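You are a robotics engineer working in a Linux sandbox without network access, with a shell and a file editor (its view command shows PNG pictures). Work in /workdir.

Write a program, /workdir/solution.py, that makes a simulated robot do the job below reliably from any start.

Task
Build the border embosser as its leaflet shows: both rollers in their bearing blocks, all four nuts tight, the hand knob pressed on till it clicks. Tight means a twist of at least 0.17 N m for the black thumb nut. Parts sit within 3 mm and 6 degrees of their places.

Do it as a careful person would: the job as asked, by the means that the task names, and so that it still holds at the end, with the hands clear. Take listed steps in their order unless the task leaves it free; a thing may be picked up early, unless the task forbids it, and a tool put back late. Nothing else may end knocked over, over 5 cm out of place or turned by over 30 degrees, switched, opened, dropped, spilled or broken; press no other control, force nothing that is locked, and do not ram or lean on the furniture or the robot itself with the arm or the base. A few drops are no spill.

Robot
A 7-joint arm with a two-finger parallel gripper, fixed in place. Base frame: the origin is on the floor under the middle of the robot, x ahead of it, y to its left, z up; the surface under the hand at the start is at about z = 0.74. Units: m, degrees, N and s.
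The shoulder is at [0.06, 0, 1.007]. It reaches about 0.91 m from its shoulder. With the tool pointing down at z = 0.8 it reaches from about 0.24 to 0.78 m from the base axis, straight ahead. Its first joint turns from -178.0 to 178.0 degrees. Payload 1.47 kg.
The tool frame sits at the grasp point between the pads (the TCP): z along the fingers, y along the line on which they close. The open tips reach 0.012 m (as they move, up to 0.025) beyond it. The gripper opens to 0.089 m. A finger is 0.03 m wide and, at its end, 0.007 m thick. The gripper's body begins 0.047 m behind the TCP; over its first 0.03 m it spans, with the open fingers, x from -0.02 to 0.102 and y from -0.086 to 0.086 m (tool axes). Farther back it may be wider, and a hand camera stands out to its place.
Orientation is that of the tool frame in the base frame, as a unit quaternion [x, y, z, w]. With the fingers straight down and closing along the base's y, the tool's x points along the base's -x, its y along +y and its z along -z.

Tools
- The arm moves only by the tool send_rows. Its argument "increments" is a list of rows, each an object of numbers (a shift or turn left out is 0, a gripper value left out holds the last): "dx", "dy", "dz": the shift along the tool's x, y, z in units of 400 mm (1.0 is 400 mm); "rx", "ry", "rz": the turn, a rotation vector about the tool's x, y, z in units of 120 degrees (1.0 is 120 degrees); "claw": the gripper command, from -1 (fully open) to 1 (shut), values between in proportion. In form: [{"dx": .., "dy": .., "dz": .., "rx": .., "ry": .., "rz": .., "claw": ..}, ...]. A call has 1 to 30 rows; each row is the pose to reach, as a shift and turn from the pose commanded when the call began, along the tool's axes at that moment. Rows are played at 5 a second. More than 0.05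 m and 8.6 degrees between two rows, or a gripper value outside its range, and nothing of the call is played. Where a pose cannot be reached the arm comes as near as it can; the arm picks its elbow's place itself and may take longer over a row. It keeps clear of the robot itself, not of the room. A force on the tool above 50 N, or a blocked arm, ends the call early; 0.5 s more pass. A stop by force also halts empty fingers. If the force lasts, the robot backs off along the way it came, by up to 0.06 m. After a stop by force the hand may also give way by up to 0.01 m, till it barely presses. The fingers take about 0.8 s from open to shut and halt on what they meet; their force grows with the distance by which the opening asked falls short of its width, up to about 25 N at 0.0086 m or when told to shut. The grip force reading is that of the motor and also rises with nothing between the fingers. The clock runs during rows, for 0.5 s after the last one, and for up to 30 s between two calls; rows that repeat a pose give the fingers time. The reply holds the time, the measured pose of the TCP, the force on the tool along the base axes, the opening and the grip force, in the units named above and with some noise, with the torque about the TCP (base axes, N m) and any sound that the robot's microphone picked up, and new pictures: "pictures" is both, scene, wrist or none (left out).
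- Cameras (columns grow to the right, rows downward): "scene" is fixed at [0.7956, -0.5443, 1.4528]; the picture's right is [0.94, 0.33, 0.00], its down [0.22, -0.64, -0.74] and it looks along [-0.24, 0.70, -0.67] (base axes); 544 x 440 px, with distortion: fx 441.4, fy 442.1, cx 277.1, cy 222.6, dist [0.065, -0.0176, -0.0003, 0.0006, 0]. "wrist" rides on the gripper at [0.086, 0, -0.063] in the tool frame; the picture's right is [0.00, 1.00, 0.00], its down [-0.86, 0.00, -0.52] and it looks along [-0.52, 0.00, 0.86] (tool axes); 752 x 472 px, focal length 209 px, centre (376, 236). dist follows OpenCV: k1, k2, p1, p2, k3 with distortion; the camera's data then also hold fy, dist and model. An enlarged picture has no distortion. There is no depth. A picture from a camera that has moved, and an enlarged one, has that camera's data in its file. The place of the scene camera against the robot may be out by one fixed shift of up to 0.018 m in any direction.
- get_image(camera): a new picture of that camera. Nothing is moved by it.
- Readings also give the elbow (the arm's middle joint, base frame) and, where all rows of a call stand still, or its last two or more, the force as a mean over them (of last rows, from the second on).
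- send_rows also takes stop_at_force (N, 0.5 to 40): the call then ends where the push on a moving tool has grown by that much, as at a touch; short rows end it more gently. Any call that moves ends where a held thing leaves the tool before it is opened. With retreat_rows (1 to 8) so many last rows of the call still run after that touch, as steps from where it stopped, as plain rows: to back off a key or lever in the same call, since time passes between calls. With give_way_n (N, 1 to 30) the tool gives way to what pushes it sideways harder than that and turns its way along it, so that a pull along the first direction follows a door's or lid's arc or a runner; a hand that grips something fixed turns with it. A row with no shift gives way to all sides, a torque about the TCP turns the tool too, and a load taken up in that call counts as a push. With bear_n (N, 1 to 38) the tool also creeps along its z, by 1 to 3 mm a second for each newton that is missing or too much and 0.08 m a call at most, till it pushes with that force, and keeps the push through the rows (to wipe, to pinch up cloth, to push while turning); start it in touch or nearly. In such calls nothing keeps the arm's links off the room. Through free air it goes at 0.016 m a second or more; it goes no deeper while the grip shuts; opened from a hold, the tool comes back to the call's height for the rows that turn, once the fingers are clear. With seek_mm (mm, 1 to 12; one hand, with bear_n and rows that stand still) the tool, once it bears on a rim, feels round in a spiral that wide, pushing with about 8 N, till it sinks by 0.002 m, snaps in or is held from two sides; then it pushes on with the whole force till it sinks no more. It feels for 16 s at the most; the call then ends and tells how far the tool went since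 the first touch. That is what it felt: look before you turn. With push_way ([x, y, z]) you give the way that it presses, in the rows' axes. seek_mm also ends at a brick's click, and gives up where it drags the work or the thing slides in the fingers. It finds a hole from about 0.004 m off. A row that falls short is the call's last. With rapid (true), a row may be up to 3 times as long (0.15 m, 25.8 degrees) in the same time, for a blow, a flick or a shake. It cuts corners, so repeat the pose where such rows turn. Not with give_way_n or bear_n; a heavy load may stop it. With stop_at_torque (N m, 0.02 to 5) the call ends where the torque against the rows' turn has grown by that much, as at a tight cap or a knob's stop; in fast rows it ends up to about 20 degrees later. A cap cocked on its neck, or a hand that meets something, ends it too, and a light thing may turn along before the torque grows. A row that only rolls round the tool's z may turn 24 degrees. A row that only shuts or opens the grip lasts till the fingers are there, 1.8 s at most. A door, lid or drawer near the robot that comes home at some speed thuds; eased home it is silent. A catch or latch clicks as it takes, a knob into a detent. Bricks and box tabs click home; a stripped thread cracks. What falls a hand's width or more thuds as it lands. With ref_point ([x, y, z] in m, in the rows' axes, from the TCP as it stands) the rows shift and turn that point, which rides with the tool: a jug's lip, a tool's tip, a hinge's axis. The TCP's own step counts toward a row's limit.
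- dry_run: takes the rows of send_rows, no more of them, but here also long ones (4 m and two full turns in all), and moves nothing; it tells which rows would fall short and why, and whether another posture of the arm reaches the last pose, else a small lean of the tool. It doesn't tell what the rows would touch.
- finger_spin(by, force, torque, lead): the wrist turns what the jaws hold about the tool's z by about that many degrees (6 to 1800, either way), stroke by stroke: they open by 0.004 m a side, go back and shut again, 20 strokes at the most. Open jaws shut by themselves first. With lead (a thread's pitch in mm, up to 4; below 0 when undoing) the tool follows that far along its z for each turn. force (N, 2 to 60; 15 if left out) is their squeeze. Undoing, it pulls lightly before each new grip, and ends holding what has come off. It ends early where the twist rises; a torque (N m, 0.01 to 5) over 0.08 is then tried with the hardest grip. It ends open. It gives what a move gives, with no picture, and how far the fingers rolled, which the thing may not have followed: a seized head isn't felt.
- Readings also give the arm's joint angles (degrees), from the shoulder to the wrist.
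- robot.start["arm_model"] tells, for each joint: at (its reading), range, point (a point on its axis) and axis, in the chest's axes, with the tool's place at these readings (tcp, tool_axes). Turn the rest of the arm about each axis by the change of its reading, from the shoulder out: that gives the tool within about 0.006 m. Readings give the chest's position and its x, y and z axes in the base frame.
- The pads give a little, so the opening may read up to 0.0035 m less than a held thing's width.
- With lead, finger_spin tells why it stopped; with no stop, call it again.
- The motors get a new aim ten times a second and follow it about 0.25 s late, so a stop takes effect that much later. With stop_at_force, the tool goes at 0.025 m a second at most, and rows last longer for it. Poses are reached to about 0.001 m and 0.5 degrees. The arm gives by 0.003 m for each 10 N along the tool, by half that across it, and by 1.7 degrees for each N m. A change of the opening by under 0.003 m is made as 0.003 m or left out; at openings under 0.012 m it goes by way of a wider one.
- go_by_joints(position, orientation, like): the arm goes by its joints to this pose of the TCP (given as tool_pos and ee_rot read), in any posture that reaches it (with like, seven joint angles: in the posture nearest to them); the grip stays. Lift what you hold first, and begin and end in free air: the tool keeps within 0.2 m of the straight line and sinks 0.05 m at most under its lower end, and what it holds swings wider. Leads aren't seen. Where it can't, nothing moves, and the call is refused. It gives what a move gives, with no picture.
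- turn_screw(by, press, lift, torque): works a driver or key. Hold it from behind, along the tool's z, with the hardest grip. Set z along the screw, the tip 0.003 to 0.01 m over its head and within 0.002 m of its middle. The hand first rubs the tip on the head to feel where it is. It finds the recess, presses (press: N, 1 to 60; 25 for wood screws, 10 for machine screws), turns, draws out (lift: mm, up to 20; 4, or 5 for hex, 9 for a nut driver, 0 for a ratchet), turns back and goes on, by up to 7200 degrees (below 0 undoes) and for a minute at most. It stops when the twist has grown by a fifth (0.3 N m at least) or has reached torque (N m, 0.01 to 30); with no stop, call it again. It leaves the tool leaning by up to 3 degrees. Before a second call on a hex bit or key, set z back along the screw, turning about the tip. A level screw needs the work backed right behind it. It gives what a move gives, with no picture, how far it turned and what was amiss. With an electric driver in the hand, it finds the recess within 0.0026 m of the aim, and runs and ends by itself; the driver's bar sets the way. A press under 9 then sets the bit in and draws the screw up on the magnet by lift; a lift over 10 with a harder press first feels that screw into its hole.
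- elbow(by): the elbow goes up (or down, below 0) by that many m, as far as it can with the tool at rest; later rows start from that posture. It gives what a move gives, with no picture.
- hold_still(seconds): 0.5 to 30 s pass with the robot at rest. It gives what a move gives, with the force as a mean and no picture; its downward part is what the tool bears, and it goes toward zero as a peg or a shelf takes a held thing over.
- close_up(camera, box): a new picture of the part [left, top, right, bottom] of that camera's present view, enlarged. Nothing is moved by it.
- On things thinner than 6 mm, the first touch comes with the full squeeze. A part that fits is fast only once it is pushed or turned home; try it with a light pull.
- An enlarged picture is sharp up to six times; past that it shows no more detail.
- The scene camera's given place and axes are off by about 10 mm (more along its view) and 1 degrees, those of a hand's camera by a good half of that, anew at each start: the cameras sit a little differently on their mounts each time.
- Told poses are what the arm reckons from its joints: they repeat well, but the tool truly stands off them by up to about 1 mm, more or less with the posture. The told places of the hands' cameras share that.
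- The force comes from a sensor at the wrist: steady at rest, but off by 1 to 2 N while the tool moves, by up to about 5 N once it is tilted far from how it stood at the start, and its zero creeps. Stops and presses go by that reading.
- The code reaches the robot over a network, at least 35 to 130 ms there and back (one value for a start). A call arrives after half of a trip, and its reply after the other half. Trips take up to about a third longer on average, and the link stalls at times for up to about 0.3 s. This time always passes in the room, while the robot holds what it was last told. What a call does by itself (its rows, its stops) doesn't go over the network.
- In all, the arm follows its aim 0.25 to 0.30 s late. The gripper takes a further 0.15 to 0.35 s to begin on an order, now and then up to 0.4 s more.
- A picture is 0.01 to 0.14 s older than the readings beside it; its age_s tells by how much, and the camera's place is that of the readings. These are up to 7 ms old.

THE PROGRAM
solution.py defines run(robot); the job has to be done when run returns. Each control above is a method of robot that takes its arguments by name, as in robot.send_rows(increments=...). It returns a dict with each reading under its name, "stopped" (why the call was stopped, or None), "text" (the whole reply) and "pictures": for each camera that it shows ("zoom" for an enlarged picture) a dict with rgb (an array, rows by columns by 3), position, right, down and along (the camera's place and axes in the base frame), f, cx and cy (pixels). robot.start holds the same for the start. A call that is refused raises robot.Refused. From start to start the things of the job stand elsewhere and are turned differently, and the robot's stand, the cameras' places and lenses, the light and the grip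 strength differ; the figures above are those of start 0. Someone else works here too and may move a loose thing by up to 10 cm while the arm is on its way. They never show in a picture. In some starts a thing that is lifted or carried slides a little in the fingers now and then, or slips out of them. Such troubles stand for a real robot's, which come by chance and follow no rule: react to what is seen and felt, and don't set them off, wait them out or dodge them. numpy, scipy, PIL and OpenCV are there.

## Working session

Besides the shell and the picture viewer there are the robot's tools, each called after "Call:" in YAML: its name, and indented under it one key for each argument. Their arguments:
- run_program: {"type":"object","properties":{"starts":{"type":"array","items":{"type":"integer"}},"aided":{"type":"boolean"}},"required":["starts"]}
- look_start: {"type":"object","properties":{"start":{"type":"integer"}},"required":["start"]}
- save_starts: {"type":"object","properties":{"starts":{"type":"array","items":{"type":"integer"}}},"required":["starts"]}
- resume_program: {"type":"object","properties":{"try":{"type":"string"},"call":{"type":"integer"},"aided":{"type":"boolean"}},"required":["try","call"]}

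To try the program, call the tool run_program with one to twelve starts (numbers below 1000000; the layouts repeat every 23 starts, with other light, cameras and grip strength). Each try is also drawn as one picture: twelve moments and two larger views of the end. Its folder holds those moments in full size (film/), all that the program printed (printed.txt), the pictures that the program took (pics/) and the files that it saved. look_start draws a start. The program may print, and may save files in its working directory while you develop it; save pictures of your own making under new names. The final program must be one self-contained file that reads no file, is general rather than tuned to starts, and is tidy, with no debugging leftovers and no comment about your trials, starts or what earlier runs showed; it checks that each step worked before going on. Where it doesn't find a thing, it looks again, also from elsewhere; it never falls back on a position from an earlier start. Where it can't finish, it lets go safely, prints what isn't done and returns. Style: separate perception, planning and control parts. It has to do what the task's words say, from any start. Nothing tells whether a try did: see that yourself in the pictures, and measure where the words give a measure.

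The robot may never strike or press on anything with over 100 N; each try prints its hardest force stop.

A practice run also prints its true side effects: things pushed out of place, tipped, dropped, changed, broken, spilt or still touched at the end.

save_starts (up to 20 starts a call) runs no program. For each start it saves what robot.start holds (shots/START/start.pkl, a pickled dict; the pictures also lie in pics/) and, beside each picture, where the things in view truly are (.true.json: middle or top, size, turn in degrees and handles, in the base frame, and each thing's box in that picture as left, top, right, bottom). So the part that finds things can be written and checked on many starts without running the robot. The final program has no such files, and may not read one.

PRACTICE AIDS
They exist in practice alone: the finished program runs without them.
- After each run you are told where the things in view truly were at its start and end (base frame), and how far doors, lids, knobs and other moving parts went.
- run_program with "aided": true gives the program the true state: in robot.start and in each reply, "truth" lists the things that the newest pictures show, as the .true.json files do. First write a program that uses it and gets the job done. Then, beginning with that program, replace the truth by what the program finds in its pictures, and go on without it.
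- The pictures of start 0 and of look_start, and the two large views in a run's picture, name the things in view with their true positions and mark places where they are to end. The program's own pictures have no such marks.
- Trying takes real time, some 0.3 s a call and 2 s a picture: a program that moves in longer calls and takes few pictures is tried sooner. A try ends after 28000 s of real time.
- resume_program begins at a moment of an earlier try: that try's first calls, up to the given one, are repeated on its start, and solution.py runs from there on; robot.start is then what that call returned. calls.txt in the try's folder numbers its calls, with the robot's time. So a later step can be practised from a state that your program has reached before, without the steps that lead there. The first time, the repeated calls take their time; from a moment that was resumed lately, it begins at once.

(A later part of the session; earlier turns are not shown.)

```bash
cd /workdir; cat src/30_edges.py src/32_search.py src/34_calibration.py
```

```text
# ======================================================================================
# Perception, part 1: fitting a known shape to the edges in pictures
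# ======================================================================================
class View:
    """A picture with its pinhole camera. told is the camera's pose as the robot reports it."""

    def __init__(self, picture, tool=None, screens=()):
        axes = np.array([picture['right'], picture['down'], picture['along']], float).T
        self.camera = self.told = pose(Rotation.from_matrix(axes).as_matrix(), picture['position'])
        self.rgb, self.f = np.ascontiguousarray(picture['rgb']), picture['f']
        self.middle = np.array([picture['cx'], picture['cy']], float) - 0.5
        self.size = np.array(self.rgb.shape[1::-1])
        self.tool, self.screens = tool, screens
        self.white = np.full(3, 180, np.float32)

    def tones(self):
        return cv2.GaussianBlur(np.log(self.rgb.astype(np.float32) + 24), (0, 0), 0.7)

    def colours(self):
        """Hue, saturation and brightness, with the light's own colour taken out."""
        return cv2.cvtColor(cv2.blur(self.rgb / self.white, (5, 5)), cv2.COLOR_RGB2HSV)

    @property
    def eye(self):
        return self.camera[:3, 3]

    def project(self, points):
        local = carry(inv(self.camera), points)
        depth = np.maximum(local[..., 2:], 1e-3)
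        return self.middle + self.f * local[..., :2] / depth

    def rays(self, pixels):
        flat = (np.asarray(pixels, float) - self.middle) / self.f
        return np.concatenate([flat, np.ones_like(flat[..., :1])], -1) @ self.camera[:3, :3].T

    def on_level(self, pixels, height):
        """Where the rays through the pixels meet the horizontal plane at that height."""
        rays = self.rays(pixels)
        return self.eye + rays * ((height - self.eye[2]) / np.minimum(rays[..., 2:], -1e-3))

    def inside(self, pixels, margin=3):
        return ((pixels >= margin) & (pixels <= self.size - 1 - margin)).all(-1)

    def pixel_size(self, point):
        return max(carry(inv(self.camera), point)[2], 0.02) / self.f

    def unscreened(self, points, others=()):
        """Which points neither the hand nor the other bodies (shape, pose) hide."""
        free = np.ones(len(points), bool)
        for shape, T in [*self.screens, *others]:
            back = inv(T)
            free &= ~shape.hides(carry(back, self.eye), carry(back, points), 0.8 * MM)
        return free


def sample(image, pixels):
    flat = pixels.reshape(len(pixels), -1, 2).astype(np.float32)
    values = cv2.remap(image, flat[..., 0], flat[..., 1], cv2.INTER_LINEAR, borderMode=cv2.BORDER_REPLICATE)
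    return values.reshape(pixels.shape[:-1] + image.shape[2:])


class EdgeMatches:
    """The visible edge points of a shape in one view, each with the picture's edges found across it."""
    STEP, KEPT, FAINT, INDEPENDENT = 0.5, 4, 0.022, 30

    def __init__(self, view, shape, T, reach, others=()):
        self.view = view
        points, tangents = shape.contour(carry(inv(T), view.eye))
        world = carry(T, points)
        pixels = view.project(world)
        along = view.project(carry(T, points + 0.1 * MM * tangents)) - pixels
        keep = view.inside(pixels) & view.unscreened(world, others)
        keep &= np.linalg.norm(along, axis=1) * view.pixel_size(carry(T, shape.centre)) > 0.02 * MM
        self.share = keep.mean() if len(keep) else 0.0
        self.points, self.pixels, along = points[keep], pixels[keep], unit(along[keep])
        cells = np.floor(self.pixels * view.pixel_size(carry(T, shape.centre)) / (2 * MM))
        self.distinct = np.unique(cells, axis=0, return_index=True)[1]
        self.normals = np.c_[-along[:, 1], along[:, 0]]
        self.offsets = self.strengths = np.zeros((0, self.KEPT))
        if keep.any():
            self._search(along, reach)

    def _search(self, along, reach):
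        steps = np.arange(-np.ceil(reach) - 2, np.ceil(reach) + 2.01, self.STEP)
        line = self.pixels[:, None] + steps[:, None] * self.normals[:, None]
        profile = sum(sample(self.view.tones, line + k * along[:, None]) for k in (-2, -1, 0, 1, 2)) / 5
        slope = np.linalg.norm(profile[:, 2:] - profile[:, :-2], axis=2) / (2 * self.STEP * np.sqrt(3))
        before, at, after = slope[:, :-2], slope[:, 1:-1], slope[:, 2:]
        peaks = np.where((at >= before) & (at > after), at, 0)
        fine = steps[2:-2] + 0.5 * self.STEP * (before - after) / np.minimum(before - 2 * at + after, -1e-9)
        best = np.argsort(-peaks, axis=1)[:, :self.KEPT]
        peaks = np.take_along_axis(peaks, best, 1)
        self.offsets = np.where(peaks > 0, np.take_along_axis(fine, best, 1), 1e3)
        rank = np.sqrt(peaks / (peaks[:, :1] + 1e-9))
        self.strengths = rank * peaks ** 2 / (peaks ** 2 + self.FAINT ** 2)

    def _likelihoods(self, T, sigma):
        moved = ((self.view.project(carry(T, self.points)) - self.pixels) * self.normals).sum(1)
        misses = self.offsets - moved[:, None]
        return misses, self.strengths * np.exp(-0.5 * (misses / sigma) ** 2)

    def support(self, T, sigma):
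        return self._likelihoods(T, sigma)[1].max(1)

    def linearise(self, T, sigma):
        """Residuals in pixels, their weights, and their slopes for a step of the shape and of the camera.

        Neighbouring points err alike, so all of them together count as no more than INDEPENDENT.
        """
        misses, likely = self._likelihoods(T, sigma)
        total = likely.sum(1)
        residuals = (misses * likely).sum(1) / (total + 1e-9)
        to_camera = inv(self.view.camera) @ T
        local = carry(to_camera, self.points)
        pull = np.c_[self.normals, -(self.normals * local[:, :2]).sum(1) / local[:, 2]] * self.view.f / local[:, 2:]
        own = pull @ to_camera[:3, :3]
        weights = total / (total + 0.15) / sigma ** 2 * self.INDEPENDENT / max(len(total), self.INDEPENDENT)
        return residuals, weights, np.c_[own, np.cross(self.points, own)], -np.c_[pull, np.cross(local, pull)]


@dataclass
class Fit:
    pose: np.ndarray
    support: float      # the share of the visible edges that the pictures bear out
    evidence: float     # the length of the edges that are borne out, less that of those that are not
    share: float        # the share of the edges that are in view
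    spread: np.ndarray  # covariance of the pose, in the shape's own axes


def fit_shape(views, shape, guess, reach, others=(), slack=(30 * MM, 30.0), anchor=None):
    """Moves the shape from the guess, by up to about reach, till its edges lie on those of the views.

    slack tells how far (shift, degrees; one value or three each) the pose may be from anchor (default: the guess).
    """
    T, anchor = guess.copy(), guess if anchor is None else anchor
    firm = np.diag(1 / np.r_[np.broadcast_to(slack[0], 3), np.radians(np.broadcast_to(slack[1], 3))] ** 2)
    stages = max(2, int(np.ceil(np.log2(reach / (0.3 * MM)))) + 1)
    for stage in range(stages):
        blur = shape.rough if stage == stages - 1 else max(shape.rough, 0.5 * reach * 0.5 ** stage)
        sigmas = [max(0.9, blur / v.pixel_size(carry(T, shape.centre))) for v in views]
        matches = [EdgeMatches(v, shape, T, 2.5 * s + 1, others) for v, s in zip(views, sigmas)]
        for _ in range(5):
            normal, right = firm.copy(), -firm @ untwist(inv(anchor) @ T)
            for match, sigma in zip(matches, sigmas):
                residuals, weights, slopes, _ = match.linearise(T, sigma)
                weighted = slopes.T * weights
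                normal += weighted @ slopes
                right += weighted @ residuals
            T = T @ twist(np.linalg.solve(normal, right))
    supports = [m.support(T, max(1.0, 2 * shape.rough / m.view.pixel_size(carry(T, shape.centre)))) for m in matches]
    evidence = sum((2.5 * support[m.distinct] - 1.5).sum() for m, support in zip(matches, supports))
    support = np.concatenate(supports)
    return Fit(T, support.mean() if len(support) > 12 else 0.0, evidence, max(m.share for m in matches),
               np.linalg.inv(normal))
# ======================================================================================
# Perception, part 2: finding parts by their paint and outline
# ======================================================================================
PAINTS = {  # ranges of hue, saturation and brightness, the last against the table's
    'red': ((-25, 20), (0.4, 1), (0.1, 9)), 'gold': ((26, 62), (0.4, 1), (0.1, 9)),
    'wood': ((18, 48), (0.25, 0.7), (0.35, 9)), 'teal': ((145, 200), (0.2, 1), (0.1, 9)),
    'blue': ((200, 250), (0.3, 1), (0.1, 9)), 'purple': ((250, 305), (0.25, 1), (0.1, 9)),
    'black': ((0, 360), (0, 0.4), (0, 0.55)), 'white': ((0, 360), (0, 0.35), (0.42, 9)),
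    'silver': ((0, 360), (0, 0.25), (0.33, 9)), 'table': ((0, 360), (0, 0.25), (0.62, 9)),
    'mat': ((85, 185), (0.07, 0.2), (0.12, 0.65))}


def white_point(view):
    """The colour of the light, taken from the bright parts of a wide picture."""
    pixels = view.rgb.reshape(-1, 3).astype(np.float32)
    pixels = pixels[pixels.max(1) < 250]
    return np.median(pixels[pixels.sum(1) >= np.percentile(pixels.sum(1), 75)], axis=0)


@functools.lru_cache(maxsize=32)
def paint_mask(view, paint):
    hue, saturation, value = cv2.split(view.colours)
    (first, last), (palest, purest), (darkest, brightest) = PAINTS[paint]
    mask = (((hue - first) % 360 <= last - first) & (saturation >= palest) & (saturation <= purest)
            & (value >= darkest) & (value <= brightest))
    return mask if paint == 'mat' else mask & ~paint_mask(view, 'mat')


def paint_share(view, kind, T, others=()):
    """How many points on the part's painted faces show in the view, and how many of them in its paint."""
    points = kind.shape.skin[::max(1, len(kind.shape.skin) // 150)]
    points = kind.shape.centre + (points - kind.shape.centre) * 0.9
    eye = carry(inv(T), view.eye)
    along, painted = kind.shape.first_hit(eye, points - eye)
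    hits = carry(T, (eye + (points - eye) * np.minimum(along, 9)[:, None])[painted & (along < 9)])
    u, v = view.project(hits[view.inside(view.project(hits)) & view.unscreened(hits, others)]).round().astype(int).T
    return len(u), paint_mask(view, kind.paint)[v, u].sum()


class EdgeChart:
    """For every pixel of a view and each of eight directions, how near an edge of that direction runs."""
    DIRECTIONS = 8

    def __init__(self, view, pixel_size, tolerance):
        self.view, self.scale = view, min(1.0, 2.5 * pixel_size / tolerance)
        tones = cv2.resize(view.tones, None, fx=self.scale, fy=self.scale, interpolation=cv2.INTER_AREA)
        gx, gy = (cv2.Scharr(tones, cv2.CV_32F, k, 1 - k) / 32 for k in (1, 0))
        xx, xy, yy = (gx * gx).mean(2), (gx * gy).mean(2), (gy * gy).mean(2)
        power, across = np.hypot(xx - yy, 2 * xy), 0.5 * np.arctan2(2 * xy, xx - yy)
        strength = power / (power + 0.05 ** 2)
        width = 2 * int(round(0.6 * tolerance * self.scale / pixel_size)) + 1
        disc = cv2.getStructuringElement(cv2.MORPH_ELLIPSE, (width, width))
        layers = [strength * np.sin(across - k * np.pi / self.DIRECTIONS) ** 16 for k in range(self.DIRECTIONS)]
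        near = np.array([cv2.GaussianBlur(cv2.dilate(layer, disc), (0, 0), 0.8) for layer in layers])
        self.layers = near - 0.5 * np.roll(near, self.DIRECTIONS // 2, axis=0)
        self.layers[:, [0, -1], :] = self.layers[:, :, [0, -1]] = 0.1

    def scores(self, places, points, tangents):
        """The mean nearness of edges to the points (with their tangents) when they are shifted to each place."""
        view, (_, rows, columns) = self.view, self.layers.shape
        anchor = points + places.mean(0)
        along = view.project(anchor + MM * tangents) - view.project(anchor)
        layer = np.round(np.arctan2(along[:, 1], along[:, 0]) * self.DIRECTIONS / np.pi).astype(int) % self.DIRECTIONS
        a, b = carry(inv(view.camera), places).astype(np.float32), (points @ view.camera[:3, :3]).astype(np.float32)
        zoom = np.float32(view.f * self.scale) / np.maximum(a[:, 2:] + b[:, 2], 0.01)
        u, v = (np.clip((a[:, k:k + 1] + b[:, k]) * zoom + np.float32((view.middle[k] + 0.5) * self.scale), 0, size - 1)
                .astype(np.int32) for k, size in enumerate((columns, rows)))
        return self.layers.ravel()[(layer * rows + v) * columns + u].mean(1)


@functools.lru_cache(maxsize=None)
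def rest_poses(kind, rest, tolerance):
    """The different ways to turn a part that has its rest-th direction up, standing at the origin."""
    return kind.restings(kind.rests[rest], np.zeros(3), min(20.0, np.degrees(1.5 * tolerance / kind.shape.radius)))


@functools.lru_cache(maxsize=None)
def sketch(shape, direction):
    """A sparse contour of the shape as it shows from a direction, given as three whole numbers."""
    points, tangents = shape.contour(shape.centre + 0.35 * unit(np.array(direction) + 0.01))
    chosen = np.linspace(0, len(points) - 1, min(len(points), 80)).astype(int)
    return points[chosen], tangents[chosen]


def propose(view, kind, rests, level, allowed, count, tolerance=2.5 * MM):
    """The best (score, pose) pairs for a part lying at that level, in places (n x 3) that allowed lets through."""
    corners = view.on_level(lattice((0, 0), view.size - 1, 1e4), level)
    corners = np.clip(corners, view.eye - 0.7, view.eye + 0.7)
    places = lattice(np.r_[corners.min(0)[:2], level], np.r_[corners.max(0)[:2], level], tolerance)
    middles = places + Z * min(kind.shape.high - kind.shape.low) / 2
    keep = view.inside(view.project(middles)) & allowed(places)
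    places, middles = places[keep], middles[keep]
    if not len(places):
        return []
    pixel_size = view.pixel_size(middles.mean(0))
    painted = cv2.blur(paint_mask(view, kind.paint).astype(np.float32), (int(12 * MM / pixel_size) | 1,) * 2)
    chart = EdgeChart(view, pixel_size, tolerance)
    window = (int(1.2 * kind.shape.radius * chart.scale / pixel_size) | 1,) * 2
    busy = cv2.blur((chart.layers.max(0) > 0.45).astype(np.float32), window)
    u, v = view.project(middles).astype(int).T
    keep = (painted[v, u] > 0.45) & (busy[(v * chart.scale).astype(int), (u * chart.scale).astype(int)] > 0.05)
    places = places[keep][view.unscreened(middles[keep])]
    cells = np.unique(np.floor(places[:, :2] / 0.1), axis=0, return_inverse=True)[1].ravel()
    found = []
    for cell in np.unique(cells):
        here = places[cells == cell]
        for T in (T for rest in rests for T in rest_poses(kind, rest, tolerance)):
            towards_eye = T[:3, :3].T @ unit(view.eye - here.mean(0))
            points, tangents = sketch(kind.shape, tuple(np.round(5 * towards_eye).astype(int)))
            points, tangents = carry(T, points), tangents @ T[:3, :3].T
            likely = here[np.argsort(-chart.scores(here, points[::4], tangents[::4]))[:100]]
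            scores = chart.scores(likely, points, tangents)
            for _ in range(min(count, 4)):
                best = scores.argmax()
                found.append((scores[best], shift(likely[best]) @ T))
                scores = np.where(np.linalg.norm(likely - likely[best], axis=1) < 12 * MM, -1, scores)
    return leading(kind, found, count)


def scan(view, shape, T, within, swivel, tolerance=2.5 * MM):
    """Where the upright shape shows best, up to that far from T and turned by up to swivel degrees."""
    places = T[:3, 3] + lattice((-within, -within, 0), (within, within, 0), tolerance)
    chart = EdgeChart(view, view.pixel_size(T[:3, 3]), tolerance)
    points, tangents = shape.contour(carry(inv(T), view.eye))
    chosen = np.linspace(0, len(points) - 1, 200).astype(int)
    found = []
    for yaw in np.arange(-swivel, swivel + 1, 2):
        R = (turn(Z, yaw) @ T)[:3, :3]
        p, t = points[chosen] @ R.T, tangents[chosen] @ R.T
        likely = places[np.argsort(-chart.scores(places, p[::5], t[::5]))[:100]]
        scores = chart.scores(likely, p, t)
        found.append((scores.max(), pose(R, likely[scores.argmax()])))
    return max(found, key=lambda guess: guess[0])[1]


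def leading(kind, guesses, count):
    """Of (score, pose) pairs, those for the count best places: at each the best, and other turns that come near it."""
    groups = []
    for score, T in sorted(guesses, key=lambda guess: -guess[0])[:100 * count]:
        group = next((g for g in groups if np.linalg.norm(kind.middle(T) - kind.middle(g[0][1])) < 14 * MM), None)
        if group is None:
            groups.append([(score, T)])
        elif len(group) < 3 and score > 0.82 * group[0][0] and all(kind.apart(T, other)[1] > 35 for _, other in group):
            group.append((score, T))
    return [guess for group in groups[:count] for guess in group]
# ======================================================================================
# Perception, part 3: how the camera sits on the hand, and where the leaflet stands
# ======================================================================================
@dataclass
class Mounting:
    told: np.ndarray                                               # the reported camera in the tool frame
    error: np.ndarray = field(default_factory=lambda: np.eye(4))   # the true camera in the reported one's frame
    offset: np.ndarray = field(default_factory=lambda: np.zeros(3))  # of camera reports against tool readings

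    def camera_at(self, tool):
        return tool @ self.told @ self.error

    def correct(self, view):
        view.camera = shift(-self.offset) @ view.told @ self.error
        return view

    def calibrate(self, views, fits, height):
        """Finds the mounting from fits of one level thing, at that height, seen with the hand turned in several ways.

        Returns the thing's pose.
        """
        def place(x):
            return shift(x[6], x[7], height) @ turn(Z, x[8]) @ twist(np.r_[0, 0, 0, x[9:], 0])

        def misfit(x):
            misses = [weight @ untwist(inv(place(x)) @ shift(-self.offset) @ view.told @ twist(x[:6]) @ seen)
                      for view, seen, weight in zip(views, seen_from_camera, weights)]
            return np.concatenate(misses + [x[:3] / (6 * MM), x[3:6] / np.radians(0.7), x[9:] / np.radians(0.15)])

        design = np.vstack([np.c_[v.tool[:3, :3], np.eye(3, 2)] for v in views])
        solution = np.linalg.lstsq(design, np.concatenate([v.told[:3, 3] - v.tool[:3, 3] for v in views]))[0]
        self.told = pose(mean_rotation([inv(v.tool) @ v.told for v in views]), solution[:3])
        self.offset = np.r_[solution[3:], 0]
        seen_from_camera = [inv(view.camera) @ fit.pose for view, fit in zip(views, fits)]
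        arm_spread = np.diag([0.4 * MM] * 3 + [np.radians(0.05)] * 3) ** 2
        weights = [np.linalg.inv(np.linalg.cholesky(fit.spread + arm_spread)) for fit in fits]
        first = fits[0].pose
        guess = np.r_[np.zeros(6), first[:2, 3], heading(first[:3, 0]), 0, 0]
        x = least_squares(misfit, guess, loss='soft_l1', f_scale=2).x
        self.error = twist(x[:6])
        return place(x)


def triangulate_features(first, second):
    """Points in space for the printed detail that both views show."""
    sift = cv2.SIFT_create(contrastThreshold=0.015)
    (keys_a, codes_a), (keys_b, codes_b) = (sift.detectAndCompute(v.rgb, None) for v in (first, second))
    if min(len(keys_a), len(keys_b)) < 10:
        return np.zeros((0, 3))
    pairs = [m for m, n in cv2.BFMatcher().knnMatch(codes_a, codes_b, k=2) if m.distance < 0.8 * n.distance]
    a = unit(first.rays(np.reshape([keys_a[m.queryIdx].pt for m in pairs], (-1, 2))))
    b = unit(second.rays(np.reshape([keys_b[m.trainIdx].pt for m in pairs], (-1, 2))))
    normal, baseline = np.cross(a, b), second.eye - first.eye
    depth = (np.cross(baseline, b) * normal).sum(1) / ((normal ** 2).sum(1) + 1e-12)
    meet = (np.abs(unit(normal) @ baseline) < 4 * MM) & (depth > 0.15) & (depth < 1.0)
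    return (first.eye + a * depth[:, None])[meet]


def find_board(points, table):
    """The upright, printed board among the points, as (shape, pose), or None."""
    points = points[points[:, 2] > table + 0.025]
    if len(points) < 25:
        return None
    trios = points[np.random.default_rng(0).integers(len(points), size=(400, 3))]
    normals = unit(np.cross(trios[:, 1] - trios[:, 0], trios[:, 2] - trios[:, 0]))
    near = np.abs(np.einsum('tpk,tk->tp', points - trios[:, :1], normals)) < 5 * MM
    upright = (np.abs(normals[:, 2]) < 0.9) & (np.linalg.norm(normals, axis=1) > 0.5)
    points = points[near[(near.sum(1) * upright).argmax()]]
    points = points[(np.linalg.norm(points - points[:, None], axis=2) < 0.08).sum(1) > 3]
    if len(points) < 20:
        return None
    groups = connected_components(np.linalg.norm(points - points[:, None], axis=2) < 0.1)[1]
    points = points[groups == np.bincount(groups).argmax()]
    normal = np.linalg.svd(points - points.mean(0), full_matrices=False)[2][2]
    normal = normal * np.sign(normal[2])
    along = unit(np.cross(Z, normal))
    T = pose(np.array([along, np.cross(normal, along), normal]).T, points.mean(0))
    low, high = np.percentile(carry(inv(T), points), [1, 99], axis=0) / MM
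    foot, border = (table - T[2, 3]) / T[2, 1] / MM, 35
    return Shape([Box((low[0] - border, high[0] + border), (foot, high[1] + border), (-3, 2))], spacing=50), T
```

```bash
cd /workdir; cat src/36_finder.py src/40_bench.py src/50_kinematics.py src/55_planning.py
```

```text
# ======================================================================================
# Perception, part 4: telling the true parts from what only looks like them
# ======================================================================================
DOUBTFUL, LIKELY, CERTAIN = 0.25, 0.5, 0.7


@dataclass(eq=False)
class Part:
    """A loose part, where it was last seen, and how well the pictures bore that out."""
    kind: Kind
    pose: np.ndarray
    belief: float = 1.0
    way_out: np.ndarray = None  # for one that is stuck on its guides: the shift that frees it, in the base's frame

    @property
    def body(self):
        return self.kind.shape, self.pose

    @property
    def middle(self):
        return self.kind.middle(self.pose)

    @property
    def points(self):
        return carry(self.pose, self.kind.shape.skin)

    def overlaps(self, other):
        if np.linalg.norm(self.middle - other.middle) > self.kind.shape.radius + other.kind.shape.radius:
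            return False
        return any((b.kind.shape.distance(carry(inv(b.pose), a.points)) < 0.5 * MM).mean() > 0.15
                   for a, b in ((self, other), (other, self)))


def weigh(views, kind, fit, others=()):
    """The part as fitted, believed in as far as both its edges and its paint show."""
    seen, painted = np.sum([paint_share(view, kind, fit.pose, others) for view in views], axis=0)
    return Part(kind, fit.pose, fit.support * min(1.0, painted / (0.75 * seen + 1)) * min(1.0, fit.share / 0.5))


def best_fit(views, kind, starts, others, reach=3.5 * MM, slack=(8 * MM, 12)):
    fits = [fit_shape(views, kind.shape, T, reach, others, slack) for T in starts]
    return max((weigh(views, kind, fit, others) for fit in fits), key=lambda part: part.belief)


def likeliest_turn(views, part, others):
    """The part as it is, or turned in a look-alike way that fits its holes and notches clearly better."""
    kind = part.kind
    if part.belief < DOUBTFUL or not kind.look_alikes:
        return part
    same, *turned = (fit_shape(views, kind.shape, part.pose @ T, 1.5 * MM, others, (1.5 * MM, 2))
                     for T in [np.eye(4)] + kind.look_alikes)
    best = max(turned, key=lambda fit: fit.evidence)
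    return weigh(views, kind, best, others) if best.evidence > same.evidence + 4 else part


def examine(views, kind, guess, eye, others=()):
    """Fits the part near a guess that was made from eye, trying other depths and, if in doubt, other tilts."""
    middle = kind.middle(guess)
    views = [v for v in views if v.inside(v.project(middle), 0)]
    if not views:
        return Part(kind, guess, 0.0)
    part = best_fit(views, kind, [shift(unit(eye - middle) * depth * MM) @ guess for depth in (-5, 1, 7)], others)
    if DOUBTFUL < part.belief < CERTAIN:
        tilt = min(25.0, np.degrees(6 * MM / kind.shape.radius) + 5)
        tilted = [turn(axis, s * tilt, part.middle) @ part.pose for axis in (X, Y) for s in SIDES]
        part = max(part, best_fit(views, kind, tilted, others), key=lambda part: part.belief)
    part = likeliest_turn(views, part, others)
    return Part(kind, kind.levelled(part.pose), part.belief)


def find_parts(views, kind, count, rests, level, allowed, others=()):
    """The parts of the kind that the views may show, of which about count are expected, the likeliest first."""
    guesses = [(score, T, view) for view in views for score, T in propose(view, kind, rests, level, allowed, count + 1)]
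    found = []
    for score, T, view in sorted(guesses, key=lambda guess: -guess[0]):
        sure = without_overlaps([part for part in found if part.belief > CERTAIN])
        same = [part for part in sure if part.overlaps(Part(kind, T))]
        if score > (0.3 if len(sure) < count else 0.45) and not any(kind.apart(T, p.pose)[1] < 35 for p in same):
            found.append(examine(views, kind, T, view.eye, others))
    return without_overlaps(found)


def without_overlaps(parts):
    kept = []
    for part in sorted(parts, key=lambda part: -part.belief):
        if not any(part.overlaps(other) for other in kept):
            kept.append(part)
    return kept


def chart_paint(views, paint, places, others=()):
    """For each of the places, in how many views it shows, and in how many of them in that paint."""
    shows, painted = np.zeros((2, len(places)), int)
    for view in views:
        pixels = view.project(places)
        seen = np.flatnonzero(view.inside(pixels))
        seen = seen[view.unscreened(places[seen], others)]
        u, v = pixels[seen].round().astype(int).T
        shows[seen] += 1
        painted[seen] += paint_mask(view, paint)[v, u]
    return shows, painted


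def find_mat(views, middle, level, others):
    """The corners (4 x 2) of the dark mat around the middle, or None."""
    flat = lattice(middle[:2] - 0.6, middle[:2] + 0.6, 6 * MM)
    places = np.c_[flat, np.full(len(flat), level)]
    shows, bare = chart_paint(views, 'table', places, others)
    dark = (2 * bare <= shows) & (chart_paint(views, 'table', places)[0] > 0)
    dark = dark.astype(np.uint8).reshape(len(np.unique(flat[:, 0])), -1)
    dark = cv2.morphologyEx(dark, cv2.MORPH_OPEN, cv2.getStructuringElement(cv2.MORPH_ELLIPSE, (9, 9)))
    labels = cv2.connectedComponents(dark)[1].ravel()
    if not labels.any():
        return None
    return cv2.boxPoints(cv2.minAreaRect(flat[labels == np.bincount(labels)[1:].argmax() + 1].astype(np.float32)))


def find_rests(views, outline, level, others):
    """Points on the wooden rests and chocks, which stand up to that level on the mat."""
    flat = lattice(outline.min(0), outline.max(0), 3 * MM)
    places = np.c_[flat, np.full(len(flat), level)]
    shows, wooden = chart_paint(views, 'wood', places, others)
    return places[2 * wooden > shows]
# ======================================================================================
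# Perception, part 5: what is known of the bench
# ======================================================================================
class Bench:
    def __init__(self, base):
        self.base = base
        self.mat, self.board = None, None
        self.fixed = np.zeros((0, 3))   # points on things that stay where they are
        self.loose = []                 # parts that lie about
        self.missed = []                # parts that were not there when the hand came for them
        self.done = []                  # steps whose parts sit on the base

    @property
    def mat_level(self):
        return self.base[2, 3] - PLATE_THICKNESS * MM

    @property
    def table_level(self):
        return self.mat_level - MAT_THICKNESS * MM

    @property
    def mounted(self):
        return [Part(step.kind, self.base @ step.seat) for step in self.done]

    @property
    def assembly(self):
        return [Part(BASE, self.base)] + self.mounted

    @property
    def built(self):
        """The base with all that is mounted on it, as one shape in the base's frame."""
        return Group([(BASE.shape, np.eye(4))] + [(step.kind.shape, step.seat) for step in self.done], 0.35)

    def seat_place(self, step):
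        return step.kind.middle(self.base @ step.seat)

    def bodies(self, without=None):
        return [part.body for part in self.assembly + self.loose if part is not without]

    def loose_of(self, kind):
        return [part for part in self.loose if part.kind is kind]

    def wanted(self, kind):
        return sum(step.kind is kind for step in STEPS if step not in self.done)

    def lacks(self, kind):
        return sum(part.belief >= LIKELY for part in self.loose_of(kind)) < self.wanted(kind)

    def strike_off(self, part):
        self.loose.remove(part)
        self.missed.append(part)

    def within_mat(self, point):
        """How far inside the mat's edge the point is."""
        return np.inf if self.mat is None else cv2.pointPolygonTest(self.mat, tuple(map(float, point[:2])), True)

    def off_mat(self, part):
        lies_low = part.kind.bottom(part.pose) < self.mat_level - 3.5 * MM
        return self.within_mat(part.middle) < (10 * MM if lies_low else -22 * MM)

    def obstacles(self, without=None):
        """All there is to hit, but for that part; beside the mat, its floor is the table."""
        points = [self.fixed] + [part.points for part in self.assembly + self.loose if part is not without]
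        if self.board:
            shape, T = self.board
            points.append(carry(T, lattice(np.r_[shape.low[:2], 6 * MM], np.r_[shape.high[:2], 6 * MM], 10 * MM)))
        return Obstacles(np.vstack(points), self.table_level if without and self.off_mat(without) else self.mat_level)

    def before_board(self, places):
        if not self.board:
            return np.ones(len(places), bool)
        shape, T = self.board
        x, _, z = carry(inv(T), places).T
        return (z > 3 * MM) | (x < shape.low[0] + 0.02) | (x > shape.high[0] - 0.02)

    def over_base(self, places):
        local = carry(inv(self.base), places)[:, :2]
        return ((local > BASE.shape.low[:2]) & (local < BASE.shape.high[:2])).all(1)

    def in_the_way(self, part):
        return part.way_out is not None or self.over_base(part.points).any()

    def take_stock(self, found):
        """Merges newly found parts into the known ones. Of two that overlap, the likelier stays."""
        found = [part for part in found if part.belief > LIKELY and not any(part.overlaps(m) for m in self.mounted)]
        for part in found:
            part.belief *= 0.85 ** sum(part.kind is old.kind and part.overlaps(old) for old in self.missed)
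        kept = [old for old in self.loose if not any(new.kind is old.kind and new.overlaps(old) for new in found)]
        self.loose = []
        for part in without_overlaps(kept + found):
            if len(self.loose_of(part.kind)) < self.wanted(part.kind):
                self.loose.append(part)

    def resting_places(self, part):
        """Poses in which the part can be laid down: a list for each of a few handy spots and each way up."""
        kind, points = part.kind, self.obstacles(part).points
        places = carry(self.base, lattice((-0.36, -0.2, 0), (0.36, 0.04, 0), 0.015))
        places[:, 2] = self.mat_level
        room = KDTree(points[:, :2]).query(places[:, :2])[0]
        merit = np.minimum(room, 0.07) - 0.1 * np.abs(np.hypot(*places[:, :2].T) - 0.55)
        spots, options = [], []
        for k in np.argsort(-merit):
            spot = places[k]
            if room[k] < 0.025 or self.within_mat(spot) < 0.045 or any(np.linalg.norm(spot - s) < 0.1 for s in spots):
                continue
            near = points[np.linalg.norm(points - spot, axis=1) < 0.15]
            here = [[T for T in kind.restings(up, spot) if (kind.shape.distance(carry(inv(T), near)) > 0.012).all()]
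                    for up in kind.rests]
            if all(here):
                spots.append(spot)
                options += here
            if len(spots) == 3:
                break
        return options
# ======================================================================================
# Planning, part 1: what the arm can reach
# ======================================================================================
TOOL_DOWN = pose(np.diag([-1.0, 1.0, -1.0]))


def within_reach(places):
    """Which places on the table are not plainly too far off."""
    return np.hypot(*places[:, :2].T) < 1.0


def tool_pose(position, facing, approach=-Z):
    """The tool pointing along approach, with its camera looking towards the heading facing."""
    return shift(position) @ swing(-Z, approach) @ turn(Z, facing) @ TOOL_DOWN


def facing_of(T):
    """The heading that tool_pose takes for this pose (or for each of a stack of poses)."""
    x, z = T[..., :3, 0], T[..., :3, 2]
    return heading(-x - z * x[..., 2:] / (1.000001 - z[..., 2:]))


def straight(start, end, most_shift, most_turn):
    """Evenly spaced poses after start, up to end."""
    distance, angle = gap(start, end)
    count = int(max(1, np.ceil(distance / most_shift), np.ceil(angle / most_turn)))
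    return [start @ twist(untwist(inv(start) @ end) * k / count) for k in range(1, count + 1)]


def viewpoint(mount, eye, facing, lean):
    """The tool pose that has the camera at eye. lean tips the fingers towards the camera's side."""
    T = turn(Z, facing) @ turn(Y, lean) @ TOOL_DOWN
    return shift(eye - (T @ mount)[:3, 3]) @ T


class Kinematics:
    ROLL_LIMIT, LEAN_LIMIT = 140.0, 72.0

    def __init__(self, start):
        model, chest = start['arm_model'], np.array(start['chest position'])
        self.home, self.limits = np.array(model['at']), np.array(model['range'])
        self.points, self.axes = np.array(model['point']) + chest, unit(np.array(model['axis']))
        self.tool = pose(Rotation.from_matrix(np.array(model['tool_axes']).T).as_matrix(), model['tcp'] + chest)
        self.shoulder, elbow, wrist = self.points[[1, 3, 5]]
        self.span = np.linalg.norm(elbow - self.shoulder) + np.linalg.norm(wrist - elbow)
        in_tool = carry(inv(self.tool), wrist)
        self.wrist_back, self.wrist_aside = -in_tool[2], np.hypot(*in_tool[:2])

    def bearing(self, T):
        return heading(T[..., :3, 3] - self.shoulder)

    def roll(self, T):
        """About the angle of the last joint for this pose, with the elbow up."""
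        return wrap(self.bearing(T) - facing_of(T) - 180)

    def spare_reach(self, T):
        """How much farther the arm could stretch at this pose."""
        x, y, z = np.einsum('...ji,...j->i...', T[..., :3, :3], self.shoulder - T[..., :3, 3])
        return self.span - np.hypot(np.hypot(x, y) - self.wrist_aside, z + self.wrist_back)

    def strain(self, T):
        """How awkward the pose (or each of a stack of poses) is for the arm; inf where it is out of reach."""
        lean = np.degrees(np.arccos(np.clip(-T[..., 2, 2], -1, 1)))
        roll, spare = np.abs(self.roll(T)), self.spare_reach(T)
        strain = 0.5 * lean + 0.04 * roll + 0.3 * np.maximum(roll - 105, 0) + 0.4 * np.maximum(45 - spare / MM, 0)
        return np.where((lean < self.LEAN_LIMIT) & (roll < self.ROLL_LIMIT) & (spare > 8 * MM), strain, np.inf)

    def forward(self, joints):
        """The tool's pose, and the Jacobian of its shift and turn in the base frame."""
        turns = Rotation.from_rotvec(self.axes * (joints - self.home)[:, None], degrees=True).as_matrix()
        T, points, axes = np.eye(4), [], []
        for R, point, axis in zip(turns, self.points, self.axes):
            points.append(carry(T, point))
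            axes.append(T[:3, :3] @ axis)
            T = T @ pose(R, point - R @ point)
        T = T @ self.tool
        return T, np.c_[np.cross(axes, T[:3, 3] - np.array(points)), axes].T

    def solve(self, T):
        """Joint angles for the pose with the elbow up, or None."""
        joints = np.array([self.bearing(T), 20, 0, 100, 0, 70, self.roll(T)])
        ease = np.array([1, 1, 0.3, 1, 1, 1, 1])
        for _ in range(40):
            now, jacobian = self.forward(joints)
            miss = np.r_[T[:3, 3] - now[:3, 3], Rotation.from_matrix(T[:3, :3] @ now[:3, :3].T).as_rotvec()]
            if np.abs(miss).max() < 2e-4:
                return joints
            damped = (jacobian * ease) @ jacobian.T + 1e-5 * np.eye(6)
            step = np.degrees(ease * (jacobian.T @ np.linalg.solve(damped, miss)))
            joints = joints + step * min(1, 20 / np.abs(step).max())
        return None

    def reaches(self, T):
        joints = self.solve(T) if np.isfinite(self.strain(T)) else None
        return (joints is not None and (joints > self.limits[:, 0] + 10).all()
                and (joints < self.limits[:, 1] - 10).all() and joints[5] > 8)

    def crossing(self, start, end, most_shift, most_turn):
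        """Poses from start to end, eased at both, that roll the wrist through its middle and not past its stops."""
        def between(k):
            position = start[:3, 3] * (1 - k) + end[:3, 3] * k
            roll = self.roll(start) * (1 - k) + self.roll(end) * k
            approach = start[:3, 2] * (1 - k) + end[:3, 2] * k
            return tool_pose(position, self.bearing(shift(position)) - roll - 180, approach)

        for count in itertools.count(1):
            k = np.arange(count + 1) / count
            path = [between(s) for s in 0.5 * k + 0.5 * k * k * (3 - 2 * k)]
            steps = np.array([gap(a, b) for a, b in zip(path, path[1:])])
            if steps[:, 0].max() < most_shift and steps[:, 1].max() < most_turn:
                return path[1:]
# ======================================================================================
# Planning, part 2: keeping clear
# ======================================================================================
TALLEST_PART = 55 * MM  # a loose part may have been moved, so longer ways pass above any of them


@functools.lru_cache(maxsize=256)
def hand_body(opening, shut=None):
    """The hand as boxes (n x 2 x 3) in the tool frame; with shut, all that it sweeps on closing that far."""
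    wide, narrow = (np.array([(s.low, s.high) for s in finger_solids(width) + PALM_SOLIDS + CAMERA_SOLIDS])
                    for width in (opening, opening if shut is None else shut))
    return np.stack([np.minimum(wide, narrow)[:, 0], np.maximum(wide, narrow)[:, 1]], axis=1)


def extents(body, direction):
    """How far the boxes reach against and along a direction."""
    ends = body * direction
    return ends.min(1).sum(1).min(), ends.max(1).sum(1).max()


@dataclass
class Obstacles:
    """Points on all that the hand has to miss, over a level floor."""
    points: np.ndarray
    floor: float = -np.inf

    def shortfall(self, body, T, margin, way=-Z):
        """How far before T the body, coming along way, would get within margin of something (0 or less: it doesn't)."""
        lowest = T[2, 3] + extents(body, T[2, :3])[0]
        under_floor = self.floor + max(min(margin, MM), margin - 2 * MM) - lowest
        points, ray = carry(inv(T), self.points[self.points[:, 2] > lowest - 0.03 - margin]), T[:3, :3].T @ way
        for across in swing(Z, ray)[:3, :2].T:
            low, high = extents(body, across)
            points = points[np.abs(points @ across - (low + high) / 2) < (high - low) / 2 + 2 * margin]
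        ray = np.where(np.abs(ray) < 1e-9, 1e-9, ray)
        a, b = (body[:, 0] - margin - points[:, None]) / ray, (body[:, 1] + margin - points[:, None]) / ray
        first, last = np.maximum(a, b).min(2), np.minimum(a, b).max(2)
        return max(first[first > last].max(initial=-0.03), under_floor / max(-way[2], 0.01))


def plan_route(kinematics, obstacles, body, start, end):
    """Poses from start to end, a row apart: up, over all that is in the way, and down."""
    across = [start] + kinematics.crossing(start, end, 0.04, 7.5)
    heights = np.array([T[2, 3] + obstacles.shortfall(body, T, 0.018) for T in across])
    if np.linalg.norm((end - start)[:2, 3]) > 0.04:
        heights = np.maximum(heights, [obstacles.floor + TALLEST_PART - extents(body, T[2, :3])[0] for T in across])
    heights[[0, -1]] = np.maximum(heights[[0, -1]], [start[2, 3], end[2, 3]])
    heights = np.maximum(heights, np.maximum(np.r_[heights[1:], 0], np.r_[0, heights[:-1]]))
    heights = np.maximum(heights, min(start[2, 3], end[2, 3]))
    rows_apart = np.abs(np.subtract.outer(*[np.arange(len(across))] * 2))
    heights = (heights - 0.022 * rows_apart).max(1)
    across = [shift(0, 0, height - T[2, 3]) @ T for height, T in zip(heights, across)]
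    rise = straight(start, across[0], 0.025, 7.5) if across[0][2, 3] > start[2, 3] + MM else []
    return rise + across[1:] + straight(across[-1], end, 0.025, 7.5) + [end]


def plan_vantage(kinematics, obstacles, mount, eye, facing=None):
    """A free pose in reach that has the camera looking down from as near to eye as can be, or None."""
    outward = carry(turn(Z, kinematics.bearing(shift(eye))), X)
    facings = [heading(-outward)] if facing is None else [facing, heading(-outward)]
    for pull, rise, facing in sorted(itertools.product(np.arange(-0.12, 0.31, 0.03), (0, 0.05, 0.1), facings),
                                     key=lambda option: abs(option[0]) + 1.5 * option[1]):
        T = viewpoint(mount, eye - pull * outward + rise * Z, facing, 25)
        if kinematics.reaches(T) and obstacles.shortfall(hand_body(FULL_OPENING), T, 0.025) <= 0:
            return T
    return None
```

```bash
cd /workdir; cat src/57_grasping.py src/70_arm.py src/72_pilot.py
```

```text
# ======================================================================================
# Planning, part 3: how to take a part so that it can also be put where it belongs
# ======================================================================================
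STAND_OFF = 40 * MM
PAD_SPOTS = [(0, 8, 0), (0, 5, 4), (0, 3, 10), (-8, 8, 6), (8, 8, 6), (-8, 5, 10), (8, 5, 10),
             (-11, 8, 14), (11, 8, 14), (-11, 3, 20), (11, 3, 20)]  # mm off the pad's middle, mm from its tip, cost
CLEARANCES = [(6, 3, 0), (4, 1.5, 12), (3, 0.3, 30)]                # mm beside the part, mm to other things, cost
RELEASE_GAP, LAY_FALL = 3.5 * MM, 18 * MM


@dataclass(eq=False)
class Grasp:
    """The tool's pose in the frame of a part that it holds."""
    kind: Kind
    tool: np.ndarray
    width: float
    cost: float

    def opening(self, gap):
        return min(self.width + 2 * gap, FULL_OPENING)

    def fingertips(self):
        corner = np.array([15 * MM, self.width / 2 + 7.5 * MM, 0])
        return carry(self.tool, lattice(-corner, corner, 1) + fingertip_reach(self.width) * Z)

    def clears_part(self):
        body = hand_body(self.opening(6 * MM), self.width + 3 * MM)
        return Obstacles(self.kind.shape.skin).shortfall(body, self.tool, 1.2 * MM, self.tool[:3, 2]) <= 0


@functools.lru_cache(maxsize=None)
def grasps_of(kind):
    grasps = []
    for hold, side, lean in itertools.product(kind.holds, SIDES, range(-180, 180, 10)):
        y, z = side * hold.across, carry(turn(hold.across, lean), -X if hold.across @ Z else -Z)
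        at_hold = pose(np.array([np.cross(y, z), y, z]).T, hold.point)
        grasps += [Grasp(kind, at_hold @ shift(-aside * MM, 0, depth * MM - fingertip_reach(hold.width)),
                         hold.width, hold.cost + cost) for aside, depth, cost in PAD_SPOTS]
    return grasps


@dataclass
class Goal:
    """Poses that would all do for a part, the way in which it comes to them, and how far short it may be let go."""
    poses: list
    way: np.ndarray
    fall: float
    lead_in: np.ndarray = field(default_factory=lambda: 30 * MM * Z)  # from the goal to where the part arrives first

    def fall_from(self, obstacles, grasp, tool):
        """How far short of the tool pose the hand has to let go, and what that costs; inf where it is too far."""
        body = hand_body(grasp.opening(RELEASE_GAP), grasp.width)
        for margin, cost in ((3 * MM, 0), (1.5 * MM, 15)):
            fall = max(0.0, obstacles.shortfall(body, tool, margin, self.way))
            if fall <= self.fall:
                return fall, cost + 0.6 * fall / MM
        return np.inf, np.inf


@dataclass
class Transfer:
    """A way to move a part from where it lies (start) to a goal (end), with one grasp."""
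    grasp: Grasp
    start: np.ndarray
    opening: float
    end: np.ndarray
    cost: float

    @property
    def pick(self):
        return self.start @ self.grasp.tool


def room_to_pick(obstacles, grasp, tool):
    """The opening with which the hand gets to the tool pose, and what that costs; inf where it does not."""
    for gap, margin, cost in CLEARANCES:
        body = hand_body(grasp.opening(gap * MM), grasp.width)
        if (obstacles.shortfall(body, tool, margin * MM, tool[:3, 2]) <= 0
                and obstacles.shortfall(body, tool @ shift(-STAND_OFF * Z), margin * MM) <= 0):
            return grasp.opening(gap * MM), cost
    return None, np.inf


def lowest_fingertip(grasps, poses):
    """How low the fingertips come, for each grasp (rows) of a part at each of the poses (columns)."""
    tips = np.array([grasp.fingertips for grasp in grasps])
    return (tips @ poses[:, 2, :3].T).min(1) + poses[:, 2, 3]


def plan_transfer(kinematics, obstacles, part, goal, failed=()):
    """The easiest transfer of the part to the goal, or None. It shuns the tool poses at which picking has failed."""
    def cheapest(poses, strains, grasp, budget, room):
        best = (None, None, np.inf)
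        for k in np.argsort(strains):
            if strains[k] >= min(budget, best[2]):
                break
            detail, cost = room(obstacles, grasp, poses[k] @ grasp.tool)
            if strains[k] + cost < best[2] and kinematics.reaches(poses[k] @ grasp.tool):
                best = (poses[k], detail, strains[k] + cost)
        return best

    grasps = grasps_of(part.kind)
    tools, costs = np.array([g.tool for g in grasps])[:, None], np.array([g.cost for g in grasps])
    starts, ends = part.pose @ np.array(part.kind.equivalents(15)), np.array(goal.poses)
    at_start, at_end = (np.maximum(kinematics.strain(poses @ tools), kinematics.strain(shift(beyond) @ poses @ tools))
                        for poses, beyond in ((starts, STAND_OFF * Z), (ends, goal.lead_in)))
    at_start[lowest_fingertip(grasps, starts) < obstacles.floor] = np.inf
    at_end[lowest_fingertip(grasps, ends) < obstacles.floor - goal.fall] = np.inf
    for tool in failed:
        unlike = np.abs(starts @ tools - tool)
        at_start += 40 * ((unlike[..., :3, :3].max((2, 3)) < 0.25) & (unlike[..., 3].max(2) < 10 * MM))
    least = costs + at_start.min(1) + at_end.min(1)
    best, limit = None, np.inf
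    for k in np.argsort(least):
        grasp = grasps[k]
        if least[k] >= limit:
            break
        if not grasp.clears_part:
            continue
        start, opening, pick = cheapest(starts, at_start[k], grasp, limit - grasp.cost - at_end[k].min(), room_to_pick)
        if start is None:
            continue
        end, _, place = cheapest(ends, at_end[k], grasp, limit - grasp.cost - pick, goal.fall_from)
        if grasp.cost + pick + place < limit:
            best = Transfer(grasp, start, opening, end, grasp.cost + pick + place)
            limit = best.cost - 1
    return best


def can_be_lifted(kinematics, obstacles, part):
    return plan_transfer(kinematics, obstacles, part, Goal([shift(STAND_OFF * Z) @ part.pose], -Z, 0)) is not None


def stopovers(kinematics, obstacles, kind, places, goal):
    """Yields goals on the places (lists of poses): first those from which one grasp gets to the goal, then any."""
    def leading_on(poses):
        onward = [transfer for T in poses if (transfer := plan_transfer(kinematics, obstacles, Part(kind, T), goal))]
        return [transfer.start for transfer in onward if transfer.cost < min(other.cost for other in onward) + 20]

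    for poses in filter(None, itertools.chain(map(leading_on, places), places)):
        yield Goal([T @ E for T in poses for E in kind.equivalents(30)], -Z, LAY_FALL)


def plan_nudge(kinematics, obstacles, part, allowed):
    """The tool poses between which the shut fingers push a hemmed-in part to where it can be lifted, or None."""
    def room(offset):
        return part.kind.shape.distance(carry(inv(part.pose), obstacles.points - offset)).min()

    body, least_room = hand_body(0), min(room(0), 2 * MM) - MM
    tips = np.r_[part.middle[:2], max(obstacles.floor, part.kind.bottom(part.pose)) + 3 * MM]
    outward = carry(turn(Z, heading(tips)), X)
    for distance, angle in itertools.product((20 * MM, 45 * MM, 90 * MM), range(0, 360, 30)):
        way = carry(turn(Z, angle), X)
        stages = lattice([0], [distance], 5 * MM) * way
        moved = Part(part.kind, shift(stages[-1]) @ part.pose)
        if not allowed(moved.middle) or min(map(room, stages)) < least_room:
            continue
        for lean, roll in itertools.product((0, 0.5), (90, -90, 0, 180)):
            at_part = tool_pose(tips + 8 * MM * lean * Z, angle + roll, lean * outward - Z)
            at_part = at_part @ shift(-fingertip_reach(0) * Z)
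            start = shift(-way * Obstacles(part.points).shortfall(body, at_part, 2 * MM, way)) @ at_part
            push = [shift(offset) @ start for offset in stages]
            if (all(map(kinematics.reaches, (push[0], push[-1])))
                    and all(obstacles.shortfall(body, T, MM) <= 0 for T in push)):
                if can_be_lifted(kinematics, obstacles, moved):
                    return push[0], push[-1]
                break
    return None
# ======================================================================================
# Control, part 1: the arm and its camera
# ======================================================================================
class Arm:
    """Moves the tool through poses in the base frame and keeps the latest readings."""
    ROW_KEYS, ROW_TURN, MOST_ROWS = ('dx', 'dy', 'dz', 'rx', 'ry', 'rz'), 8.0, 30
    DEAD_BAND = np.r_[[0.5 * MM] * 3, [np.radians(0.3)] * 3]

    def __init__(self, robot):
        self.robot, self.heard = robot, ''
        self.read(robot.start)

    def read(self, reply, aim=None):
        """Takes in a reply. Rows count from the commanded pose, so that is kept, and drawn towards the readings."""
        self.reply, self.stopped = reply, reply.get('stopped')
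        self.pose = pose(Rotation.from_quat(reply['ee_rot']).as_matrix(), reply['tool_pos'])
        self.force = np.array(reply.get('mean force', reply['ft_force']))
        self.opening, self.joints = reply['grip_width'], np.array(reply['joint angles'])
        self.heard += str(reply.get('heard', ''))
        if aim is None or self.stopped:
            self.aim = self.pose
        else:
            miss = untwist(inv(aim) @ self.pose)
            self.aim = aim @ twist(np.sign(miss) * np.maximum(0.3 * np.abs(miss), np.abs(miss) - self.DEAD_BAND))

    def play(self, path, opening=None, **options):
        """Plays the poses as rows, in as many calls as it takes. False if a call was stopped."""
        claw = {} if opening is None else {'claw': float(np.clip(1 - 2 * opening / FULL_OPENING, -1, 1))}
        origin, units = self.aim, np.r_[[0.4] * 3, [np.radians(120)] * 3]
        for first in range(0, len(path), self.MOST_ROWS):
            chunk = path[first:first + self.MOST_ROWS]
            rows = [dict(zip(self.ROW_KEYS, (untwist(inv(origin) @ T) / units).tolist()), **claw) for T in chunk]
            origin = chunk[-1]
            self.read(self.robot.send_rows(increments=rows, **options), origin)
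            if self.stopped:
                return False
        return True

    def glide(self, target, step=0.015, opening=None, **options):
        return self.play(straight(self.aim, target, step, self.ROW_TURN) + [target], opening, **options)

    def settle(self, target, within=0.45 * MM):
        """Goes to a target close by as exactly as the arm can."""
        for _ in range(3):
            self.glide(target)
            distance, angle = gap(self.pose, target)
            if distance < within and angle < 0.4:
                return

    def probe(self, target, force, step=3 * MM):
        """Goes gently towards the target. False if it met something on the way."""
        return self.glide(target, step, stop_at_force=force)

    def set_fingers(self, opening):
        self.play([self.aim] * 3, opening)

    def raise_elbow(self):
        self.read(self.robot.elbow(by=0.3), self.aim)

    def spin(self, degrees, torque, lead):
        self.read(self.robot.finger_spin(by=degrees, force=15, torque=torque, lead=lead))

    def go_by_joints(self, target, joints):
        quaternion = Rotation.from_matrix(target[:3, :3]).as_quat()
        self.read(self.robot.go_by_joints(position=target[:3, 3].tolist(), orientation=quaternion.tolist(),
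                                          like=joints.tolist()))


class Eyes:
    """The wrist camera, with what is known of how it sits on the hand."""

    def __init__(self, arm):
        self.arm = arm
        self.lens = View(arm.robot.start['pictures']['wrist'])
        self.mounting = Mounting(inv(arm.pose) @ self.lens.told)
        self.white = white_point(self.lens)

    def _view(self, reply):
        hand = Shape(finger_solids(self.arm.opening) + PALM_SOLIDS[:1], spacing=50)
        view = View(next(iter(reply['pictures'].values())), self.arm.pose, [(hand, self.arm.pose)])
        view.white = self.white
        return self.mounting.correct(view)

    def wide(self):
        return self._view(self.arm.robot.get_image(camera='wrist'))

    def close(self, points, margin=8):
        """An enlarged picture that holds the points."""
        self.lens.camera = self.mounting.camera_at(self.arm.pose)
        pixels, size = self.lens.project(points), self.lens.size
        middle, half = (pixels.min(0) + pixels.max(0)) / 2, np.ptp(pixels, axis=0) / 2 + margin
        half = size / 2 * np.clip((2 * half / size).max(), 1 / 6, 1)
        middle = np.clip(middle, half, size - half)
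        box = np.round(np.r_[middle - half, middle + half]).astype(int)
        return self._view(self.arm.robot.close_up(camera='wrist', box=box.tolist()))
# ======================================================================================
# Control, part 2: moving about the bench
# ======================================================================================
class Setback(Exception):
    """Something went wrong that another try may put right. near is where to look for a part that went astray."""

    def __init__(self, message, near=None):
        super().__init__(message)
        self.near = near


class GiveUp(Exception):
    """The job cannot be finished."""


@dataclass
class Held:
    """A part in the fingers, with its pose in the tool frame."""
    grasp: Grasp
    pose: np.ndarray

    @property
    def kind(self):
        return self.grasp.kind


class Pilot:
    """Takes the hand, with what it holds, from place to place without touching anything."""
    CLEAR_HEIGHT = TABLE_ABOUT + 0.3

    def __init__(self, robot):
        self.arm = Arm(robot)
        self.eyes, self.kinematics = Eyes(self.arm), Kinematics(robot.start)
        self.bench, self.held = None, None

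    @property
    def load(self):
        """The held part as it is placed now."""
        return Part(self.held.kind, self.arm.pose @ self.held.pose)

    def check_grip(self):
        if self.held and self.arm.stopped:
            self.arm.set_fingers(0)
        if self.held and self.arm.opening < self.held.grasp.width - 4.5 * MM:
            lost, self.held = self.load, None
            raise Setback(f'the {lost.kind.name} slipped out of the fingers', lost.middle)

    def travel(self, target, opening=None):
        for attempt in range(4):
            body = hand_body(max(self.arm.opening, opening or 0))
            if self.held:
                corners = carry(self.held.pose, self.held.kind.shape.corners)
                body = np.concatenate([body, [[corners.min(0), corners.max(0)]]])
            if abs(self.arm.joints[2]) > 35:
                self.arm.raise_elbow()
            if abs(self.arm.joints[2]) > 75 or attempt == 2:
                self.unwind()
            route = plan_route(self.kinematics, self.bench.obstacles(), body, self.arm.aim, target)
            unhindered = self.arm.play(route, opening)
            self.check_grip()
            if unhindered and np.all(np.less(gap(self.arm.pose, target), (4 * MM, 2))):
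                return
        raise Setback('the arm did not get to where it was sent')

    def rise(self):
        self.arm.glide(shift(0, 0, max(0.0, self.CLEAR_HEIGHT - self.arm.pose[2, 3])) @ self.arm.pose, 0.025)

    def unwind(self):
        """Brings an arm that has wound itself up back into its plain posture, high over the near side of the table."""
        self.rise()
        bearing = self.kinematics.bearing(self.arm.pose)
        plain = tool_pose(carry(turn(Z, bearing), (0.5, 0, self.CLEAR_HEIGHT)), bearing + 180)
        self.arm.play(self.kinematics.crossing(self.arm.aim, plain, 0.04, 7.5))
        self.check_grip()
        self.arm.go_by_joints(plain, self.kinematics.solve(plain))
        self.check_grip()

    def go_to_see(self, eye, facing=None):
        """Brings the camera to about that place, looking down. False if it cannot get near."""
        target = plan_vantage(self.kinematics, self.bench.obstacles(), self.eyes.mounting.told, eye, facing)
        if target is not None:
            self.travel(target, FULL_OPENING)
        return target is not None
```

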